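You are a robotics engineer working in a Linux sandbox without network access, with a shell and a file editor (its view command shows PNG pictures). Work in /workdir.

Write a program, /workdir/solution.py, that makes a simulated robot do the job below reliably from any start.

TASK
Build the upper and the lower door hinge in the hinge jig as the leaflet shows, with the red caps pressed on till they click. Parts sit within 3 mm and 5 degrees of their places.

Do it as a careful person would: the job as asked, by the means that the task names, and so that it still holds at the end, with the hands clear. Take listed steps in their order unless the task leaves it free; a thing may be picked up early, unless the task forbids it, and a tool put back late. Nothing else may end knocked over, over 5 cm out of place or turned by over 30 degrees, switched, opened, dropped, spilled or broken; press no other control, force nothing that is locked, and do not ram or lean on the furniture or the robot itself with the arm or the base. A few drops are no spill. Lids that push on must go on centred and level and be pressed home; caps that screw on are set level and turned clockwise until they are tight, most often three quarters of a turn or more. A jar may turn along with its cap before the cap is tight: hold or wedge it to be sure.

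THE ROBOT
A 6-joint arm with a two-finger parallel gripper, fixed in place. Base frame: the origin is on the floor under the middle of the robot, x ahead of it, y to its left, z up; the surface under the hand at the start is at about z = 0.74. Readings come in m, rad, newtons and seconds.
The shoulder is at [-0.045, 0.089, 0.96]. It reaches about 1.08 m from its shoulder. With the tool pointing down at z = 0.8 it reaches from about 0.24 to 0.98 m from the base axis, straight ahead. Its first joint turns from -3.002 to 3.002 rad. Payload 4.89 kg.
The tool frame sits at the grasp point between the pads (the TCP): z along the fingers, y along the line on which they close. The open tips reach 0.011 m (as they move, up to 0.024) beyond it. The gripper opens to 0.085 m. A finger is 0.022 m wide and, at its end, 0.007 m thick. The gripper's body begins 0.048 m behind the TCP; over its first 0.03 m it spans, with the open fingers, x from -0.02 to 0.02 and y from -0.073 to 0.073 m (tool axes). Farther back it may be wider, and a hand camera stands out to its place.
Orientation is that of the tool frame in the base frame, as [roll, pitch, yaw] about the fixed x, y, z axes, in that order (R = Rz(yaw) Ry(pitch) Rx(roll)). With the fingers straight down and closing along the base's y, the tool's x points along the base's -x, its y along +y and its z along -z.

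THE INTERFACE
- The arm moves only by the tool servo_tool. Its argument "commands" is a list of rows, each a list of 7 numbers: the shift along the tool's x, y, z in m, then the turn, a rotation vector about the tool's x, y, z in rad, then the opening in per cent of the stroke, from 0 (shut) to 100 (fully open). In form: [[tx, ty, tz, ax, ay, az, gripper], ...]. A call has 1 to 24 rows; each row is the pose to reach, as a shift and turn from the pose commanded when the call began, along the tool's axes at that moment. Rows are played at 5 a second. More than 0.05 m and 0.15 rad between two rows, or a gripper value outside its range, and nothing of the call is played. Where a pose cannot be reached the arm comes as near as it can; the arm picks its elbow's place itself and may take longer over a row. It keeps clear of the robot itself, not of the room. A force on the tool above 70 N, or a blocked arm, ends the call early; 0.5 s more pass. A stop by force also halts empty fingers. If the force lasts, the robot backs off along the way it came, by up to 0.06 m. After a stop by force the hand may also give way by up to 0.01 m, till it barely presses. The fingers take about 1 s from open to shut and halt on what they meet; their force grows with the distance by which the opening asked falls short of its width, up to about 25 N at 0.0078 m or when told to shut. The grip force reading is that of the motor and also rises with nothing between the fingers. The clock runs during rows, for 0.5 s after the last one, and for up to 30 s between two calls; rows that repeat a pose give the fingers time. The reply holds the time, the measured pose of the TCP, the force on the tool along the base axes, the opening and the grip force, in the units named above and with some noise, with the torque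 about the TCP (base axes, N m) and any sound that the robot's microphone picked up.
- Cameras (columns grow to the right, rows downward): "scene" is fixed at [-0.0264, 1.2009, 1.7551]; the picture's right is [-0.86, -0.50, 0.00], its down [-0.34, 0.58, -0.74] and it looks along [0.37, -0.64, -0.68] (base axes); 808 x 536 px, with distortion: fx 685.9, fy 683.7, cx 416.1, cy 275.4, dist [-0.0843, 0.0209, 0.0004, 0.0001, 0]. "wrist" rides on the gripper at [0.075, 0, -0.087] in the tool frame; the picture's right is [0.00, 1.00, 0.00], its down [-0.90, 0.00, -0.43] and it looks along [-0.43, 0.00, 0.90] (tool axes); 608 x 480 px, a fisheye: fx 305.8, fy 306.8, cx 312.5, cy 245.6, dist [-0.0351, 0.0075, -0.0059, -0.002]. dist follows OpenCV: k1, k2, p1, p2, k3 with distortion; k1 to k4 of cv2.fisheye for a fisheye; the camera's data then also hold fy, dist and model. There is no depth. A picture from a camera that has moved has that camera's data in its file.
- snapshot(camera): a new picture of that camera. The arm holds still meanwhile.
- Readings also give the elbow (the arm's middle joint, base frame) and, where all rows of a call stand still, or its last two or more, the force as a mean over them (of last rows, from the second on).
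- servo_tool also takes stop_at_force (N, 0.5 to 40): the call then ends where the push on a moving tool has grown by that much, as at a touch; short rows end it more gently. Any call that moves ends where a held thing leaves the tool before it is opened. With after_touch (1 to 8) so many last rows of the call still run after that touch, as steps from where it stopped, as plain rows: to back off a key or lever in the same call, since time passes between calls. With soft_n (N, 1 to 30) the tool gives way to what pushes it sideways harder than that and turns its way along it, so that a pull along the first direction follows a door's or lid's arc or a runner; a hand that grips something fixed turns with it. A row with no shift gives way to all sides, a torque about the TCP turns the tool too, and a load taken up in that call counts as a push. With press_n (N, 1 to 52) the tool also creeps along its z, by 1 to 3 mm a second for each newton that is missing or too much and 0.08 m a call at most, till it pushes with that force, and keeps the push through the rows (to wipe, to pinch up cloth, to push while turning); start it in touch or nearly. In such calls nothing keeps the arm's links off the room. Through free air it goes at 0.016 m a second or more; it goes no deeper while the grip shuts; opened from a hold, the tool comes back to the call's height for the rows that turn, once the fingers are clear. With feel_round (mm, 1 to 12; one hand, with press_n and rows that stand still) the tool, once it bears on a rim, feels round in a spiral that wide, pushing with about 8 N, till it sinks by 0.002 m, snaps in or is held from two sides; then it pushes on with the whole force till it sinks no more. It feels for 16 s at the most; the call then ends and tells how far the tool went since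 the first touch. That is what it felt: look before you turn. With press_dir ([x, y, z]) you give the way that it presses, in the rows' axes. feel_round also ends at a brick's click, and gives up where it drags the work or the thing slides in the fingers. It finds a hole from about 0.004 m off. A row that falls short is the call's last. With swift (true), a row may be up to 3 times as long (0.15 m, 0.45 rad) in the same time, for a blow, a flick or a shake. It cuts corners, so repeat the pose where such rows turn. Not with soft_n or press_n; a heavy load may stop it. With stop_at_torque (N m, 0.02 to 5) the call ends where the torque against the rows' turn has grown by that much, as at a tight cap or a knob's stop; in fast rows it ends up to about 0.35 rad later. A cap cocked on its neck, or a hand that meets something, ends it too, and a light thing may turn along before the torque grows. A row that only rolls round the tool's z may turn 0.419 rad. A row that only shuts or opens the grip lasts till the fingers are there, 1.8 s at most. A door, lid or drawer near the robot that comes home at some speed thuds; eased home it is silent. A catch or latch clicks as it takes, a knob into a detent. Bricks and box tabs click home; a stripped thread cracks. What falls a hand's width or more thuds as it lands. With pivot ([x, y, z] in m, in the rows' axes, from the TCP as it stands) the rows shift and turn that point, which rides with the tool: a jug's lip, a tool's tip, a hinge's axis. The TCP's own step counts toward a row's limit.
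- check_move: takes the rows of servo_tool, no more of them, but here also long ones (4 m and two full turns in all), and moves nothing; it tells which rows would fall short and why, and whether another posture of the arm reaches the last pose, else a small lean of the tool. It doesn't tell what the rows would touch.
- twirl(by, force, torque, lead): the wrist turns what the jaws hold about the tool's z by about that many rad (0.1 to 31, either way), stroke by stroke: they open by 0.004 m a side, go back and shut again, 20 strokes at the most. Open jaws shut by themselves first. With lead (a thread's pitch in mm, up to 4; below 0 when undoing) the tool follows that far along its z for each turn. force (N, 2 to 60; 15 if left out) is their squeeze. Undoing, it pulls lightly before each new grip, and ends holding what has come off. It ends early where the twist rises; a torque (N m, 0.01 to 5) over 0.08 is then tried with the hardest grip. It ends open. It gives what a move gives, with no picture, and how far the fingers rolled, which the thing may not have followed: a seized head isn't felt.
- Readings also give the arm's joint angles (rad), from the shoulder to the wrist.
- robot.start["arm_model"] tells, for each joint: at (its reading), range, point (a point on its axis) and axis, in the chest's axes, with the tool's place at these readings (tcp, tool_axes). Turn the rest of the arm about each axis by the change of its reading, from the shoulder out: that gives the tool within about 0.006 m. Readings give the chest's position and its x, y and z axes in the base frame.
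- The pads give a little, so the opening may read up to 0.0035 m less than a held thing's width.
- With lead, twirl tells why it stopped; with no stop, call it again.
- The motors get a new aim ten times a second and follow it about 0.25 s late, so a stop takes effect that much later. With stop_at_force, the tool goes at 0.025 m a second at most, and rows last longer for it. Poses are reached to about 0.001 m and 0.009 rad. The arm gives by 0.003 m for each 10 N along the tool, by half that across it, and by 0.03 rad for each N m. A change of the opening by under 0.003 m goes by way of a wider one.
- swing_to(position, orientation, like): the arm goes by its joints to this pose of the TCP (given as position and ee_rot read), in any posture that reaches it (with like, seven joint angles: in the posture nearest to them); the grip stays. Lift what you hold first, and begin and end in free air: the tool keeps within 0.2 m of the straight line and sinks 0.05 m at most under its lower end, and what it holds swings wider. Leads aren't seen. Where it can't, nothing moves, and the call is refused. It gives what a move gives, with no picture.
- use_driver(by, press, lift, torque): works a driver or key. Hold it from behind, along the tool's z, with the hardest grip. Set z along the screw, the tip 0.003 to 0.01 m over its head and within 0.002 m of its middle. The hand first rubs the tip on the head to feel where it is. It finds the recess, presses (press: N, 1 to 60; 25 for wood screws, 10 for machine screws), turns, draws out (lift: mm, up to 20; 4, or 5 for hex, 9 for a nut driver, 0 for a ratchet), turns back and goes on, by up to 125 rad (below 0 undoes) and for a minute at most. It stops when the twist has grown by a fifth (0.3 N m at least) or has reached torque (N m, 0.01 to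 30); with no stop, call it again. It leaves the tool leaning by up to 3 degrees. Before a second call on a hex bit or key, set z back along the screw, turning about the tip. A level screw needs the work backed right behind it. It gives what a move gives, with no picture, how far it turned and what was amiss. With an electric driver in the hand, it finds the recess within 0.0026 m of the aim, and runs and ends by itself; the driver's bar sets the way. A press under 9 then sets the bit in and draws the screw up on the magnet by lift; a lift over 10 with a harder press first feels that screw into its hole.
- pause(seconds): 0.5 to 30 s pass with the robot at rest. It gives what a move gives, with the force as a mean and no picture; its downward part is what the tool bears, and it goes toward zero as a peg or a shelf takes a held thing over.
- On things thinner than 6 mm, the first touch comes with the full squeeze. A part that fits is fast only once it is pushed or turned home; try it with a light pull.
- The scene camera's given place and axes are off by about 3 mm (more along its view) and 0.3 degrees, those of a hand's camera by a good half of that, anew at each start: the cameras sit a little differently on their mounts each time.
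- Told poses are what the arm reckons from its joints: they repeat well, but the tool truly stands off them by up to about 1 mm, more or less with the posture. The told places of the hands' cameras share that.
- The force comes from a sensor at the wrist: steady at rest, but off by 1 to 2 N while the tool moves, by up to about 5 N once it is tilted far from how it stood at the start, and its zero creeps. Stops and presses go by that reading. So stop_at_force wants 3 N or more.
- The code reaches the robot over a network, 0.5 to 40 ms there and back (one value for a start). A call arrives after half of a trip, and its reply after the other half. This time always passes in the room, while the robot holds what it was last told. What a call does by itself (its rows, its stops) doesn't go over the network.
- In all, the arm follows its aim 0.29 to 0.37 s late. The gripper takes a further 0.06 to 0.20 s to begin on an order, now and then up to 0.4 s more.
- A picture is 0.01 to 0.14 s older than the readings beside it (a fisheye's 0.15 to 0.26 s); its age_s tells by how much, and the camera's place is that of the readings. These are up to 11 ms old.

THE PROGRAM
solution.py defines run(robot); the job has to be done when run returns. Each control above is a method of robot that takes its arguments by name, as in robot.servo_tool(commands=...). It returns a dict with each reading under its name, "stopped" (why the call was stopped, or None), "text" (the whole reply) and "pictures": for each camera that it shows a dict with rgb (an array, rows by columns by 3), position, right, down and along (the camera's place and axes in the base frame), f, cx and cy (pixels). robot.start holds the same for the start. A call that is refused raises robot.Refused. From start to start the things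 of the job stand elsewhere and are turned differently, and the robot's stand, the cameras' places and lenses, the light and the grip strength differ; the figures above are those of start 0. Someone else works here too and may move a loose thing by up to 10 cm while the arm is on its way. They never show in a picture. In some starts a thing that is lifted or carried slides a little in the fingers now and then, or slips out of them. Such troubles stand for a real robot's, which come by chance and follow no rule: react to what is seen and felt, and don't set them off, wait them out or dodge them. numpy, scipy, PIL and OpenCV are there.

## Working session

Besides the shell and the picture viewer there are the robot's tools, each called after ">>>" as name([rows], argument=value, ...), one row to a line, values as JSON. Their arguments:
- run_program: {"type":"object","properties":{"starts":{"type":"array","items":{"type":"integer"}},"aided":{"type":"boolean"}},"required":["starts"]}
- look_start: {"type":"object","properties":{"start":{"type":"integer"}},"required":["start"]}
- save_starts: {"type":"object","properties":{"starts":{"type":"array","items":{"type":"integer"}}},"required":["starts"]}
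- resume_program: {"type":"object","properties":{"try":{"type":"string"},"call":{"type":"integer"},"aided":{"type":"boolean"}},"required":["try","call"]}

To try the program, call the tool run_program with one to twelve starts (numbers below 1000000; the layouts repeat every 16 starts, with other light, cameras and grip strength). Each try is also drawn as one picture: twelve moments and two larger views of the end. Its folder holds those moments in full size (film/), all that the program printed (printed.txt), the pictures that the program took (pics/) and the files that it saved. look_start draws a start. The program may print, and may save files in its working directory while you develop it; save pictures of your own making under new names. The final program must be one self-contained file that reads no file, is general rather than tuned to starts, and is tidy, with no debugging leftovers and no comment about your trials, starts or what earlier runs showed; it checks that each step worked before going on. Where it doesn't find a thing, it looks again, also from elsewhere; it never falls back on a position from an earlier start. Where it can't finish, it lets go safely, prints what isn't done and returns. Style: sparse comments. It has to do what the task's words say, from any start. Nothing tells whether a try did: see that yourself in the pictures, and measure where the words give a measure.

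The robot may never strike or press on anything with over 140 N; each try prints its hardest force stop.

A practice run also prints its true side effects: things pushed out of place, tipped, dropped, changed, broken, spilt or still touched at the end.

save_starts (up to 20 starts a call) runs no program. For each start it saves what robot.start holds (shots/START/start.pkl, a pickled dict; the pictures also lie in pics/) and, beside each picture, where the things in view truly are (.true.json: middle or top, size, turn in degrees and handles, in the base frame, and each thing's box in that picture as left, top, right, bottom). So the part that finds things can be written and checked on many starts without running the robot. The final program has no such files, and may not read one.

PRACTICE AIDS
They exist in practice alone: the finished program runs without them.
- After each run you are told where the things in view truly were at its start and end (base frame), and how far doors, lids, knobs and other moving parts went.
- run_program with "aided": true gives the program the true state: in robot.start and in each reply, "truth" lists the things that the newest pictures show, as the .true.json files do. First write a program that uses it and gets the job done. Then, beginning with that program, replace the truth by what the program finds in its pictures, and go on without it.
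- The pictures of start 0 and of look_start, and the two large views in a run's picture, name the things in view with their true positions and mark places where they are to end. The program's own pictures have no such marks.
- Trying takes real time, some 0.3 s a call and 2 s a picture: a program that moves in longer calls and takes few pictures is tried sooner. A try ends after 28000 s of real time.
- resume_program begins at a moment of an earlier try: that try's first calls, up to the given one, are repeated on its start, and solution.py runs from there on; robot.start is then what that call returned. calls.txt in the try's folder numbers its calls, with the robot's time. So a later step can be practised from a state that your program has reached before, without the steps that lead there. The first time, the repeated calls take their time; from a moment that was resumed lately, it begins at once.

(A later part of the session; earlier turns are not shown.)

```bash
cd /workdir/dev/src; cat f_parts.py
```

```text
# ---------------------------------------------------------------- the loose parts

# A way of resting is named by the direction of the part's own that points down.
UPRIGHT, INVERTED, ON_RIM = (0, 0, -1), (0, 0, 1), (1, 0, 0.12)
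ROUND = ('pin', 'bush', 'washer', 'cap')
WORK_AREA = ((-475, 650), (-338, 460))
SIGHT = 0.48
ROOM = Shape(Box(-2000, 655, 465, 600, -14, 1500), Box(655, 800, -900, 600, -14, 1500),
             Box(-690, -478, -68, 158, -14, 40), Box(-2000, -550, -68, 158, -14, 105), Box(-2000, -690, -340, 465, -14, 280),
             step=400)


@functools.lru_cache(None)
def lie(kind, rest):
    """The pose of a part that rests on a table, with its middle over the origin."""
    down, shape = np.array(rest) / norm(np.array(rest)), SHAPES[kind]
    axis = np.cross(down, -Z) if abs(down[2]) < 1 else Y
    R = turn(axis / norm(axis) * np.arccos(-down[2]))
    return Pose(-(R @ shape.middle) * (1, 1, 0) - Z * (shape.hull @ R[2]).min(), R)


def flat_rests(kind):
    if kind in ROUND:
        return [UPRIGHT] + {'pin': [(1, 0, 0.091)], 'bush': [INVERTED, (1, 0, 0.417), ON_RIM], 'washer': [],
                            'cap': [INVERTED, (1, 0, 0)]}[kind]
    eye, _, plate = SHAPES[kind].solids
    side, top = (plate.hi[0] - eye.radius) / (plate.lo[1] + 3 * MM), (plate.hi[2] - eye.z1) / (plate.lo[1] + eye.radius)
    return [UPRIGHT, (0, -top, 1), (0, 1, 0), (1, -side, 0), (-1, -side, 0)]


def leaning_rests(kind):
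    """Ways of resting that are spread over all the ways in which a part may lean on something."""
    for tilt in np.radians(np.arange(1, 95 if kind == 'washer' else 180, 17.8)):
        for x, y, _ in Tube.spokes(1 if kind in ROUND else int(18 * np.sin(tilt)) + 1) * np.sin(tilt):
            yield x, y, -np.cos(tilt)


RESTS = {kind: flat_rests(kind) for kind in SHAPES}


class Part:
    """Outline tells how well a part's edges and silhouette were seen, quality adds its colours; doubt grows with distance."""

    def __init__(self, kind, rest, pose, quality=1.0, doubt=0.0):
        self.kind, self.rest, self.pose, self.shape = kind, rest, pose, SHAPES[kind]
        self.outline, self.quality, self.doubt = quality, quality, doubt
        self.middle = pose(self.shape.middle)
        self.leans = rest not in RESTS[kind]
        self.fallen = rest != UPRIGHT and (kind, rest) != ('bush', INVERTED)
        self.spins = kind in ROUND and rest in (UPRIGHT, INVERTED)

    @property
    def bottom(self):
        return self.pose(self.shape.hull)[:, 2].min()

    def at(self, pose):
        return Part(self.kind, self.rest, pose, self.quality, self.doubt)

    def set_on(self, height):
        return self.at(self.pose.raised(height - self.bottom))


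def laid(kind, rest, place):
    return Part(kind, rest, place @ lie(kind, rest))


def leaning(kind, pose):
    if kind in ROUND:
        pose = pose @ flat(0, 0, 0, np.arctan2(-pose.R[2, 1], -pose.R[2, 0]))
    return Part(kind, tuple(-pose.R[2]), pose)


class World:
    """What is known of the bench: the fixtures, the loose parts, the parts in the jig and the kinds that have gone astray."""

    def __init__(self, jig):
        self.jig, self.board, self.leaflet = jig, None, None
        self.loose, self.built, self.astray = [], [], set()
        self.views, self.shunned = [], []

    @property
    def bench(self):
        return self.jig.p[2] - JIG_THICKNESS

    @property
    def front(self):
        """The tool's yaw when it faces the jig from the front."""
        return self.jig.yaw + np.pi / 2

    def off_jig(self, point):
        return PLATE.distance(self.jig.inv()(point) * (1, 1, 0) - Z * MM)

    def floor(self, point):
        if self.board is not None and BOARD.distance(self.board.inv()(point) * (1, 1, 0) + Z * MM) < 0:
            return self.bench + BOARD_TOP
        return self.jig.p[2] if self.off_jig(point) < 0 else self.bench

    def heights(self, point):
        """The heights at which a part may rest about here."""
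        return {self.floor(point + d) for d in Tube.spokes(4) * 0.008}

    def peg_seats(self):
        """The parts that the board's pegs may hold."""
        seats = [('bush', INVERTED, peg, BOARD_TOP) for peg in BUSH_PEGS] + [('washer', UPRIGHT, peg, WASHER_SEAT) for peg in WASHER_PEGS]
        return [laid(kind, rest, self.board @ flat(x * MM, y * MM, height, 0))
                for kind, rest, (x, y), height in seats if self.board is not None]

    def firm_things(self):
        things = [(JIG, self.jig)] + [(part.shape, part.pose) for part in self.built]
        return things + ([] if self.board is None else [(BOARD, self.board)])

    def screens(self, point):
        """What may stand between a camera and a point."""
        things = [(part.shape, part.pose) for part in self.built] + ([(FITTINGS, self.jig)] if self.off_jig(point) < 0.05 else [])
        return things + ([] if self.leaflet is None else [(LEAFLET_SHEET, self.leaflet @ LEAFLET_SLOPE)])

    def has_room_for(self, part):
        points = part.pose(part.shape.points[::3])
        if self.board is not None and part.shape.distance((part.pose.inv() @ self.board)(PEG_AXES)).min() < 0.002:
            return False
        return part.bottom > self.bench - 0.003 and all(shape.distance(pose.inv()(points)).min() > -0.003 for shape, pose in self.firm_things())

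    def witnesses(self, view, spot):
        """Up to two other views that show a spot from other sides."""
        chosen, screens = [view], self.screens(spot) + [(ROOM, self.jig)]
        for other in sorted(self.views, key=lambda other: norm(other.pose.p - spot)):
            ways = [(v.pose.p - spot) / norm(v.pose.p - spot) for v in chosen + [other]]
            if (len(chosen) < 3 and norm(other.pose.p - spot) < SIGHT and max(way @ ways[-1] for way in ways[:-1]) < 0.96
                    and other.within(other.project(spot + Tube.spokes(4) * 0.01)).all()
                    and not any(shape.hides(pose.inv()(spot[None]), pose.inv()(other.pose.p))[0] for shape, pose in screens)):
                chosen.append(other)
        return chosen[1:]

    def free_area(self, view):
        """The pixels in which to look for loose parts. The jig counts once something has gone astray."""
        area = view.rectangle(self.jig, *WORK_AREA, -14)
        fixtures = [(LABELS if self.astray else JIG, self.jig)] + [(part.shape, part.pose) for part in self.built]
        if self.leaflet is not None:
            fixtures += [(LEAFLET_SHEET, self.leaflet @ LEAFLET_SLOPE), (LEAFLET_FOOT, self.leaflet)]
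        return area & view.open & ~grow(sum(view.silhouette(*fixture) for fixture in fixtures) > 0, 2)

    def figure(self, view):
        """How unlike the bench, the board or the jig each pixel is."""
        if view.figure is not None:
            return view.figure
        figure = np.maximum(ramp(np.hypot(view.red, view.blue), 0.07, 0.15), ramp(abs(view.light + 0.1), 0.45, 0.75))
        slabs = [(PLATE, self.jig, (0.09, 0.09, 0.55))] + [(BOARD, self.board, (0.13, 0.16, 0.45))] * (self.board is not None)
        for slab, pose, scales in slabs:
            top, foot = (view.rectangle(pose, *np.array([slab.low, slab.high]).T[:2] / MM, end[2] / MM) for end in (slab.high, slab.low))
            inner = ~grow(~top, 2) & view.open
            if inner.sum() > 100:
                maps = np.dstack([view.red, view.blue, view.light])
                usual = np.median(maps[inner], 0)
                in_shade = (*WOOD, usual[2]) if slab is BOARD else usual
                off = (maps - np.clip(maps, np.minimum(usual, in_shade), np.maximum(usual, in_shade))) / scales
                off[view.burnt & (off[..., 0] < 0), 0] = 0
                rim = np.minimum(figure, ramp(norm(off[..., :2]), 1, 1.6))
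                figure = np.where(inner, ramp(norm(off), 0.7, 1.3), np.where(grow(top | foot, 3), rim, figure))
        yellow = grow(view.silhouette(FITTINGS, self.jig), 3) * ramp(view.red - view.blue, 0.2, 0.4) * ramp(view.red, 0.9, 0.8)
        view.figure = np.float32(figure * (1 - yellow))
        return view.figure


# The ranges of a part's redness, blueness, shadows and highlights, as logarithms relative to the bench.
FINISHES = {'pin': ((0.08, 0.38), (-0.18, 0.18), (-0.7, 0.2), (-0.2, 0.9)),
            'bush': ((0.22, 0.68), (-1.0, -0.05), (-1.3, 0.1), (-0.3, 0.95)),
            'washer': ((0.08, 0.3), (-0.05, 0.2), (-0.3, 0.6), (0.3, 0.9)),
            'cap': ((0.85, 1.5), (-0.3, 0.15), (-1.9, -0.3), (-0.85, 0.1)),
            'bracket': ((0.08, 0.25), (-0.03, 0.18), (-2.2, -0.65), (-1.1, 0.27)),
            'leaf': ((0.06, 0.22), (0.02, 0.2), (-0.75, 0.2), (-0.1, 0.98))}
STRICT, LENIENT, BY_HUE = (0.15, 0.15, 0.4, 0.2), (0.255, 0.255, 0.68, 0.34), (0.2, 0.1, np.inf, np.inf)


def finish_match(view, kind, pixels, slack):
    """How well the colours of the pixels suit the kind of part, from 0 to 1."""
    if not view.red[pixels].size:
        return 0.0
    values = np.r_[np.percentile(view.red[pixels], 70), np.percentile(view.blue[pixels], 30), np.percentile(view.light[pixels], (15, 85))]
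    low, high = np.array(FINISHES[kind.split()[-1]]).T
    return 1 - ramp(norm((values - np.clip(values, low, high)) / slack), 0, 1)


def colour_support(view, part, slack=STRICT):
    inside = cv2.erode(view.silhouette(part.shape, part.pose), np.ones((2, 2))) > 0
    return finish_match(view, part.kind, inside & view.open, slack)


def region_support(view, world, part):
    """How well the part's silhouette stands out from what it lies on."""
    inside, figure = view.silhouette(part.shape, part.pose) > 0, world.figure(view)
    ring = grow(inside, 4) & ~grow(inside, 1) & view.open
    inside &= view.open
    return figure[inside].mean() - 0.6 * figure[ring].mean() if inside.any() and ring.any() else 0.0


def settle_on_edges(views, world, part, freedom=1.0):
    """The part fitted to the edges in the views, and rated."""
    tilt = 0.15 if part.leans else 0.002 if part.rest == UPRIGHT or part.spins else 0.05
    lift = 0.004 if part.leans and len(views) > 1 else 0.4 * MM
    spread = np.array([0.004, 0.004, lift, tilt, tilt, 1e-4 if part.spins else 0.1]) * freedom ** 3
    distance = min(norm(view.pose.p - part.middle) for view in views)
    reaches = np.maximum(np.array([3, 2, 1.4, 1]) * freedom * views[0].focal[0] * MM / distance, 2)
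    pose, share, seen = refine(views, part.shape, part.pose, spread, reaches, world.screens(part.middle))
    part = leaning(part.kind, pose) if part.leans else part.at(pose)
    colour, region = np.mean([(colour_support(view, part), region_support(view, world, part)) for view in views], 0)
    part.doubt, part.outline = distance / max(seen, 0.1) ** 2, (0.65 * share + 0.35 * region) * min(1, 0.6 + seen / 2)
    part.quality = part.outline * (0.35 + 0.65 * colour)
    return part


def settle_in_depth(view, witnesses, world, part):
    """A leaning part at the place along its line of sight that other views bear out."""
    part = settle_on_edges([view], world, settle_on_edges([view], world, part, 1.4))
    way = (view.pose.p - part.middle) / (view.pose.p - part.middle)[2]
    trials = [settle_on_edges([view] + witnesses, world, part.at(part.pose.moved(way * height)))
              for height in np.arange(-0.012, 0.035, 0.008) if part.quality > 0.4]
    return max(trials, key=lambda trial: trial.quality * world.has_room_for(trial), default=part)


def evidence(part, world, witnesses):
    """What speaks for one reading of a blob. Other views count, but little where the part may since have been moved."""
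    backing = [max(settle_on_edges([view], world, part, 0.4).quality, part.quality - 0.4) for view in witnesses]
    odds = np.mean([part.quality, np.mean(backing or part.quality)]) - 0.33 - 0.05 * (part.fallen + part.leans)
    return odds * part.shape.radius ** 0.7


def guesses(view, world, patch, pixels, ways):
    """The likeliest pose for a blob of pixels as each kind of part in each way of resting."""
    centre, limit = np.mean(pixels[::-1], 1), max(np.ptp(pixels, axis=1)) / 2 * patch.zoom + 6
    for (kind, rest), height in itertools.product(ways, world.heights(view.on_plane(centre, world.bench + 0.015)[0])):
        part = laid(kind, rest, Pose(Z * height))
        middle, yaw = centre, 0
        for swings, reach in ((np.arange(0, 360, 20 if kind in ('bush', 'cap') else 12), limit), ((0, -4, 4), 8), ((0, -1.5, 1.5), 4)):
            x, y, _ = view.on_plane(middle, part.middle[2])[0]
            trials = [(*patch.slide(part.shape, flat(x, y, 0, angle) @ part.pose, reach), angle)
                      for angle in ([0] if part.spins else yaw + np.radians(swings))]
            score, shift, yaw = max(trials, key=lambda trial: trial[0])
            middle = middle + shift
        x, y, _ = view.on_plane(middle, part.middle[2])[0]
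        part = Part(kind, rest, flat(x, y, 0, yaw) @ part.pose, score * (1 + finish_match(view, kind, pixels, LENIENT)) / 2)
        if score > 0.15 and (part.leans or height in world.heights(part.middle)):
            yield part


def collide(a, b):
    return min(p.shape.distance(p.pose.inv()(q.middle)) for p, q in ((a, b), (b, a))) < 6 * MM


def find_parts(view, world, near=None, within=np.inf):
    """The loose parts that a view shows, or those within a distance of a point."""
    known, figure = world.free_area(view), world.figure(view)
    left = cv2.morphologyEx(np.uint8((figure > 0.5) & known), cv2.MORPH_CLOSE, np.ones((2, 2)))
    left = cv2.morphologyEx(left, cv2.MORPH_OPEN, cv2.getStructuringElement(cv2.MORPH_ELLIPSE, (5, 5)))
    found = []

    def fitted(part, witnesses=()):
        if part.leans:
            part = settle_in_depth(view, witnesses, world, part)
        else:
            part = settle_on_edges([view], world, part, 0.5 if part.kind == 'pin' and part.fallen else 1)
        inside = (view.silhouette(part.shape, part.pose) > 0) & view.open
        fresh = ramp(left[inside].sum() / max(inside.sum(), 1), 0, 0.3 if part.kind == 'pin' and not part.fallen else 0.55)
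        part.quality *= fresh * (world.has_room_for(part) and not any(collide(part, other) for other in found))
        return part

    def accept(part):
        found.append(part)
        inside = view.silhouette(part.shape, part.pose) > 0
        left[grow(inside, 3)], known[inside] = 0, False

    def wanted(spots, sizes):
        return (norm(spots - view.pose.p) < SIGHT) & (near is None or norm((spots - near)[..., :2]) < within + sizes)

    for seat in world.peg_seats():
        part = settle_on_edges([view], world, seat) if wanted(seat.middle, 0.01) else None
        if part and part.quality > 0.42 + 25 * norm(part.middle - seat.middle):
            accept(part)
    while True:
        _, labels, stats, centres = cv2.connectedComponentsWithStats(left)
        spots = view.on_plane(np.nan_to_num(centres), world.bench + 0.015)
        scales = view.focal[0] / norm(spots - view.pose.p)
        areas = stats[:, 4] / scales ** 2
        areas = areas * (np.arange(len(areas)) > 0) * wanted(spots, np.sqrt(areas) / 2)
        k = np.argmax(areas)
        if areas[k] < 70 * MM ** 2:
            return found
        pixels, witnesses = np.nonzero(labels == k), world.witnesses(view, spots[k])
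        radius = min(max(stats[k, 2:4]) / 2 + 0.06 * scales[k], 260)
        patch = Patch(view, centres[k], radius, min(1, 800 / scales[k]), figure, known)
        kinds = [kind for kind in (world.astray if world.off_jig(spots[k]) < 0 else SHAPES)
                 if finish_match(view, kind, pixels, LENIENT) and (kind in ROUND or areas[k] > 400 * MM ** 2)]
        rounds = [[(kind, rest) for kind in kinds for rest in RESTS[kind] if laid(kind, rest, ORIGIN).fallen == fallen] for fallen in (False, True)]
        rounds += [[(kind, rest) for rest in leaning_rests(kind)] for kind in kinds if kind in world.astray and witnesses and scales[k] > 950]
        options = []
        for ways in rounds:
            likely = sorted(guesses(view, world, patch, pixels, ways), key=lambda part: -part.quality)
            parts = [fitted(part, witnesses) for part in likely[:5]]
            options += [(evidence(part, world, witnesses), part) for part in parts
                        if part.quality > (0.58 if part.fallen and part.kind != 'pin' else 0.52)]
            _, best = max(options, key=lambda option: option[0], default=(0, None))
            covered = grow(view.silhouette(best.shape, best.pose), 3)[pixels].mean() if best else 0
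            if areas[k] < 180 * MM ** 2 or covered > 0.6 and best.quality > 0.72:
                break
        if covered:
            accept(best)
        else:
            left[pixels] = 0
```

```bash
cd /workdir/dev/src; cat g_plan.py
```

```text
# ---------------------------------------------------------------- keeping clear

CARRY_HEIGHT = 0.105
MOST_LEAN = np.radians(61)
DETOURS = ((0, 0), (0.02, 0), (0, 0.06), (0.04, 0), (0.04, 0.08), (0.04, 0.16), (0.1, 0.08), (0.1, 0.25), (0.2, 0.1))
CAMERA_PARTS = (Box(52, 102, -24, 24, -125, -70), Box(30, 95, -16, 16, -150, -110), Box(-68, -30, -22, 22, -160, -100))


@functools.lru_cache(None)
def hand_cloud(millimetres):
    """Balls (tool frame) that outline the hand at an opening: x, y, z and radius."""
    points = [bar_points(link, 4 if link[3] == 11 else 8 if link[3] < 20 else 13) for link in hand_links(millimetres * MM)]
    points += [edge[0] for box in CAMERA_PARTS for edge in box.edges(8 * MM)] + [box.hull for box in CAMERA_PARTS]
    points = np.vstack(points)
    wrist = [(0, 0, z, 0.045) for z in np.arange(-0.15, -0.29, -0.03)]
    return np.vstack([np.column_stack([points, np.zeros(len(points))]), wrist])


def body_cloud(tool, opening, load=None):
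    """The balls of hand, arm and load (base frame); None where the arm does not reach."""
    joints = skeleton(tool)
    if joints is None:
        return None
    hand = hand_cloud(round(opening / MM))
    if load is not None:
        points = load.pose(load.shape.points[::5])
        hand = np.vstack([hand, np.column_stack([points, np.zeros(len(points))])])
    links = np.vstack([np.linspace(a, b, n) for a, b, n in zip(joints, joints[1:], (10, 4, 4))])
    return np.vstack([np.column_stack([tool(hand[:, :3]), hand[:, 3]]), np.column_stack([links, np.full(len(links), 0.065)])])


def underside(tool, opening, load=None):
    """The height of the lowest point of hand and load, allowing for a hinge half that swings down."""
    cloud, sag = body_cloud(tool, opening, load), 0.015 * (load is not None and load.kind not in ROUND)
    return tool.p[2] - 0.06 if cloud is None else (cloud[:, 2] - cloud[:, 3]).min() - sag


def clearance(cloud, things, beyond=0.03):
    """The least distance between the balls and the things, or beyond if that is less."""
    for shape, pose in things:
        local = (cloud[:, :3] - pose.p) @ pose.R
        near = np.maximum(shape.low - local, local - shape.high).max(1) - cloud[:, 3] < beyond
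        if near.any():
            beyond = min(beyond, (shape.distance(local[near]) - cloud[near, 3]).min())
    return beyond


def shy_things(world, without=None):
    """What the hand should give room. It may come close to the firm things."""
    things = [(ROOM, world.jig)] + [(part.shape, part.pose) for part in world.loose if part is not without]
    if world.board is not None:
        things += [(PEGS, world.board)]
    if world.leaflet is not None:
        things += [(LEAFLET_BULK, world.leaflet @ LEAFLET_SLOPE)]
    return things


def room_for(world, tool, opening, load=None, enough=0.012):
    """How far hand, arm and load keep from everything; below 0 also where the arm does not reach."""
    cloud = body_cloud(tool, opening, load)
    if cloud is None:
        return -1
    return min((cloud[:, 2] - cloud[:, 3]).min() - world.bench, clearance(cloud, world.firm_things() + shy_things(world), enough))


def route(world, start, end, opening, load=None, height=CARRY_HEIGHT):
    """Poses that lead up, over and down to the end by the first way that keeps well clear, else by the least tight one."""
    if norm(end.p - start.p) < (0.05 if load else 0.16):
        if all(room_for(world, pose, opening, load) > 0.006 for pose in spaced(start, end, 0.02, 0.1, True)[:-1]):
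            return spaced(start, end, 0.04, 0.135, True)
    best, least = None, np.inf
    for aside, (extra, pull) in itertools.product((0, 0.12, -0.12), DETOURS):
        corners = [pose.raised(max(0, world.bench + height + extra - underside(pose, opening, load))) for pose in (start, end)]
        if pull or aside:
            a, b = (posture(corner) + (aside, 0, 0, 0, 0, 0) for corner in corners)
            a[1] = b[1] = max(min(a[1], b[1]) - pull, 0.38)
            corners[1:1] = pose_at(a), pose_at(b)
        over = [pose for a, b in zip(corners, corners[1:]) for pose in spaced(a, b, 0.045, 0.135, True)]
        tightness = 0 if skeleton(over[-1]) is not None else np.inf
        for pose in over[:-1]:
            if tightness < least:
                room = room_for(world, pose, opening, load)
                tightness += ramp(room, 0.012, 0.002) if room > MM else np.inf
        if tightness < least:
            up = spaced(start, corners[0], 0.04, 0.135, False) + corners[:1] if corners[0].p[2] > start.p[2] + MM else []
            down = corners[-1:] + spaced(corners[-1], end, 0.04, 0.135, False) if corners[-1].p[2] > end.p[2] + MM else []
            best, least = up + over + down, tightness
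        if not least:
            break
    return best


def porch(world, start, end, opening, load, height):
    """A free pose beside the jig by way of which a load passes over as little of the work as may be, or None."""
    def exposure(pose):
        legs = [np.linspace(a(load.middle), b(load.middle), 25) for a, b in ((start, pose), (pose, end))]
        beside = [FITTINGS.distance(world.jig.inv()(leg) * (1, 1, 0) + Z * MM) - load.shape.radius for leg in legs]
        return sum(norm(leg[-1] - leg[0]) * (1 + 5 * ramp(room, 0.035, 0.01).mean()) for leg, room in zip(legs, beside))

    low = end.raised(world.bench + height - underside(end, opening, load))
    poses = [low.moved(way * distance) for way in Tube.spokes(16) for distance in (0.09, 0.12, 0.15)]
    for pose in sorted((pose for pose in poses if world.off_jig(pose(load.middle)) > 0.01), key=exposure)[:12]:
        if all(room_for(world, pose.raised(up), opening, load) >= 0.012 for up in (0, 0.04, 0.08)):
            return pose
    return None


def viewpoint(world, target, offset, yaw):
    """A free tool pose, turned as nearly as may be to the yaw, that has the target at an offset in its frame."""
    outward = np.cross((target - BASE_AXIS) * (1, 1, 0), Z)
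    options = itertools.product((0, 0.25, 0.5, 0.75), np.radians(np.arange(-180, 180, 20)), (0, 0.05, 0.1))
    for lean, swing, back in sorted(options, key=lambda option: 3 * option[0] + abs(option[1]) / 2 + 10 * option[2]):
        R = turn(outward / norm(outward) * lean) @ looking_down(yaw + swing)
        tool = Pose(target - R @ (np.array(offset) + Z * back), R)
        if room_for(world, tool, STROKE, enough=0.02) >= 0.02:
            return tool
    return None


# ---------------------------------------------------------------- grasps

def holds(kind):
    """Where pads can bear: closing direction, width, the ends of the line they bear on, and a cost (mm, part frame)."""
    if kind == 'pin':
        return [(Y, 10, Z * z, Z * (z + 22), (48 - z) / 60) for z in (48, 36, 24, 12)]
    if kind in ROUND:
        return {'bush': [(Y, 14, Z * 5.5, Z * 16, 0), (Y, 24, Z * 0, Z * 4, 0)], 'washer': [(Y, 26, Z * 0, Z * 4, 0)],
                'cap': [(Y, 22, Z * 2.5, Z * 13, 0)]}[kind]
    _, arm, plate = SHAPES[kind].solids
    half, length, height = round(plate.hi[0] / MM), (plate.lo[1] + plate.hi[1]) / 2 / MM, round(plate.hi[2] / MM)
    at, behind, ridge = Y * length, Y * (length + 4), Z * arm.hi[2] / MM
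    balanced = [(X, 14, Y * 33 + ridge - Z * 8, Y * 33 + ridge + Z * 2, -0.3)] if kind.startswith('long') else []
    return (balanced + [(X, 2 * half, behind + Z * 18, behind + Z * height, 0), (X, 2 * half, at + Z * 2, at + Z * 24, 0.3),
                        (Y, 8, at + ridge + Z * 4, at + Z * height, 0.7), (Z, height, at + (-11, 0, height / 2), at + (11, 0, height / 2), 0.5)]
            + [(Y, 8, at + (x, 0, 8), at + (x, 0, height - 8), 0.9) for x in (4 - half, half - 4)])


class Grasp:
    """How the tool stands in the part's frame while it holds the part at a point."""

    def __init__(self, tool, width, point, cost):
        self.tool, self.width, self.point, self.cost = tool, width, point, cost


def pad_place(shape, R, width, line, floors):
    """Where the TCP lets the pads cover most of a line without meeting the part's other faces or a floor."""
    tip = tip_reach(width)
    middle = line.mean(0)
    places = middle - lattice((0, -4, 4, -7, 7), [0], tip / MM - np.arange(-2, 13, 0.5)) @ R.T
    face = np.vstack([lattice(np.linspace(-11, 11, 7), [side * (width / MM / 2 + 0.7)], tip / MM - np.array([0, 3, 7, 12, 20, 30]))
                      for side in (-1, 1)])
    corners = lattice([-11, 11], np.array([-1, 1]) * (width / MM / 2 + 6.7), [tip / MM]) @ R.T
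    for up, level in floors:
        places = places[places @ up + (corners @ up).min() > level + 0.9 * MM]
    places = places[shape.distance(places[:, None] + face @ R.T).min(1, initial=1) > 0.55 * MM]
    if not len(places):
        return None, 0
    inside = (line - places[:, None]) @ R
    covered = ((abs(inside[..., 0]) < 9 * MM) & (inside[..., 2] < tip)).mean(1) * norm(line[-1] - line[0])
    best = np.argmax(covered - 0.1 * abs((middle - places) @ R[:, 0]) + 0.01 * (places @ R[:, 2]))
    return places[best], covered[best]


@functools.lru_cache(None)
def grasps(kind, rest, next_rest, ledge, hollow=0):
    """The grasps, cheapest first, that take a part from one way of resting, over a hollow, to another, beside a ledge."""
    shape, found = SHAPES[kind], []
    floors = [(pose.R[2], height - pose.p[2]) for pose, height in ((lie(kind, rest), -hollow), (lie(kind, next_rest), ledge))]
    for (closing, width, a, b, cost), sign in itertools.product(holds(kind), (1, -1)):
        if max(abs(closing @ up) for up, _ in floors) > (0.4 if rest in RESTS[kind] else 0.62) or sign < 0 and Part(kind, rest, ORIGIN).spins:
            continue
        down = np.cross(closing, np.cross(closing, floors[0][0]))
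        for lean in np.radians(np.arange(-60, 61, 7.5)):
            ahead = turn(closing * lean) @ down / norm(down)
            leans = np.arccos(np.clip([-ahead @ up for up, _ in floors], -1, 1))
            if leans.max() > MOST_LEAN:
                continue
            R = np.column_stack([np.cross(sign * closing, ahead), sign * closing, ahead])
            line = np.linspace(a, b, 21) * MM
            place, covered = pad_place(shape, R, width * MM, line, floors)
            if covered > 2.4 * MM:
                weak = 1 - min(covered, 0.01) / 0.01
                found.append(Grasp(Pose(place, R), width * MM, line.mean(0), cost + 0.7 * weak + leans.sum() * (0.3 + leans.max()) + 0.2 * bool(lean)))
    return sorted(found, key=lambda grasp: grasp.cost)


def headroom(part, grasp, tool):
    """How far the tool has to rise from a grasp for its fingertips to be over the part."""
    tips = tool(lattice([-11, 11], [0], [tip_reach(grasp.width) / MM]))[:, 2].min()
    return max(part.pose(part.shape.hull)[:, 2].max() - tips, 0)


class Stance:
    """A tool pose for a grasp, with the opening of the fingers while they come or go."""

    def __init__(self, part, tool, opening, cost):
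        self.part, self.tool, self.opening, self.cost = part, tool, opening, cost


def in_reach(tool):
    return skeleton(tool) is not None and skeleton(tool.raised(CARRY_HEIGHT + 0.02)) is not None


def best_stance(world, choices, grasp, price=None, without=None, bound=np.inf):
    """Among some poses of a part, each with its cost, the one at which the grasp is cheapest and has most room."""
    def cost_of(part):
        tool = part.pose @ grasp.tool
        failures = sum(norm(tool.p - old.p) < 0.012 and norm(rotvec(tool.R @ old.R.T)) < 0.3 for old in world.shunned)
        return choices[part] + failures + (price(tool) if price else 0)

    firm, shy, best = world.firm_things(), shy_things(world, without), None
    for cost, part in sorted(((cost_of(part), part) for part in choices), key=lambda option: option[0]):
        tool = part.pose @ grasp.tool
        if cost >= bound:
            break
        for spare, tight in ((0.014, 0), (0.009, 0.15), (0.005, 0.5)) if in_reach(tool) else ():
            opening = grasp.width + spare
            clouds = [body_cloud(tool, grasp.width + MM), body_cloud(tool, opening)]
            swept = np.vstack(clouds + [clouds[1] + (0, 0, h, 0) for h in (0.01, 0.022, 0.04, 0.07)])
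            if (swept[:, 2] - swept[:, 3]).min() < world.bench + 0.5 * MM:
                continue
            room = clearance(swept, shy, 0.012)
            total = cost + tight + ramp(room, 0.012, 0.002) ** 2
            if room > 1.5 * MM and total < bound and clearance(swept, firm + [(part.shape, part.pose)], 0.002) > 0.3 * MM:
                best, bound = Stance(part, tool, opening, total), total
                if room >= 0.012:
                    break
    return best


def turns_of(part, always=False):
    """The part at each turn about the vertical that makes no difference to it, at no cost."""
    angles = np.radians(np.arange(0, 360, 15)) if part.spins or always else [0]
    return {part.at(part.pose.turned(Z * angle, part.middle)): 0 for angle in angles}


def tipped(targets, rest):
    """Set-downs that are over a quarter turn from a way of resting, tipped back a little: the part drops the rest of the way."""
    tips = {}
    for part, cost in targets.items():
        start, end = (-lie(part.kind, way).R[2] for way in (rest, part.rest))
        angle = np.arccos(np.clip(start @ end, -1, 1))
        if 1.72 < angle < 2.1:
            short = angle - (1.25 if (part.kind, part.rest) == ('bush', UPRIGHT) else 1.62)
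            back = turn(np.cross(end, start) / norm(np.cross(end, start)) * short)
            part = Part(part.kind, tuple(back @ end), part.pose @ Pose(R=back.T)).set_on(part.bottom)
        tips[part] = cost
    return tips


class Plan:
    def __init__(self, grasp, pick, place, into_jig):
        self.grasp, self.pick, self.place, self.into_jig = grasp, pick, place, into_jig
        self.cost = grasp.cost + pick.cost + place.cost


def plan_move(world, part, targets, ledge, into_jig, bound):
    """The cheapest way to take a part to one of some target poses."""
    front, best, picks = looking_down(world.front), None, turns_of(part)
    hollow = 0.004 * (part.bottom > world.floor(part.middle) + 0.005)
    for grasp in grasps(part.kind, part.rest, next(iter(targets)).rest, ledge, hollow):
        if grasp.cost + min(targets.values()) >= bound:
            break
        if not best_stance(world, picks, grasp, without=part, bound=bound - grasp.cost):
            continue
        place = best_stance(world, targets, grasp, lambda tool: 0.1 * norm(rotvec(tool.R @ front.T)), part, bound - grasp.cost)
        pick = place and best_stance(world, picks, grasp, lambda tool: 0.06 * abs(posture(tool) - posture(place.tool))[5],
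                                     part, bound - grasp.cost - place.cost)
        if pick:
            best = Plan(grasp, pick, place, into_jig)
            bound = best.cost
    return best


def free_spot(world):
    """A place on the bench, in easy reach, with as much room round it as there is."""
    spots = world.jig(lattice(np.arange(-400, 450, 25), np.arange(-260, 100, 25), [0]))
    others = [world.jig(JIG.points[::20])] + [other.middle[None] for other in world.loose]
    others += [] if world.board is None else [world.board(BOARD.points)]
    room = norm(spots[:, None, :2] - np.vstack(others)[:, :2]).min(1)
    x, y, _ = spots[np.argmax(np.minimum(room, 0.14) - 0.3 * np.maximum(abs(norm((spots - BASE_AXIS)[:, :2]) - 0.56) - 0.08, 0)
                              - 0.02 * norm(spots - world.jig.p))]
    return Pose((x, y, world.bench))


def set_downs(world, goal, ledge):
    """For one, two and three further moves: the ways to lay a part on a free spot, with the cost from there to its goal."""
    spot, onward = free_spot(world), [turns_of(goal)]
    lies = {rest: list(turns_of(laid(goal.kind, rest, spot), True)) for rest in RESTS[goal.kind] if rest != ON_RIM}
    for moves in range(3):
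        costs = {rest: {} for rest in lies}
        for rest, targets in itertools.product(lies, onward):
            targets = tipped(targets, rest) if moves else targets
            for grasp in grasps(goal.kind, rest, next(iter(targets)).rest, 0 if moves else ledge):
                if len(costs[rest]) > 15 and grasp.cost + min(targets.values()) + 0.7 > np.median(list(costs[rest].values())):
                    break
                reached = [in_reach(part.pose @ grasp.tool) for part in lies[rest]]
                easy = list(itertools.compress(lies[rest], np.roll(reached, 1) & reached & np.roll(reached, -1)))
                pick = easy and best_stance(world, dict.fromkeys(easy[::6], 0), grasp)
                place = pick and best_stance(world, targets, grasp)
                for part in easy if place else ():
                    costs[rest][part] = min(costs[rest].get(part, np.inf), Plan(grasp, pick, place, False).cost + 0.7)
        onward = [targets for targets in costs.values() if targets]
        yield onward


def plan_transfer(world, part, goal, ledge):
    """The next move of a part: into the jig, or, where that is awkward, to a free spot to take it anew."""
    best = None if part.leans else plan_move(world, part, turns_of(goal), ledge, True, np.inf)
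    if best and best.cost < 1.2:
        return best
    others = copy.copy(world)
    others.loose = [other for other in world.loose if other is not part]
    for ways in set_downs(others, goal, ledge):
        for targets in sorted(ways, key=lambda targets: min(targets.values())):
            best = plan_move(world, part, tipped(targets, part.rest), 0, False, best.cost if best else np.inf) or best
        if best:
            break
    return best
```

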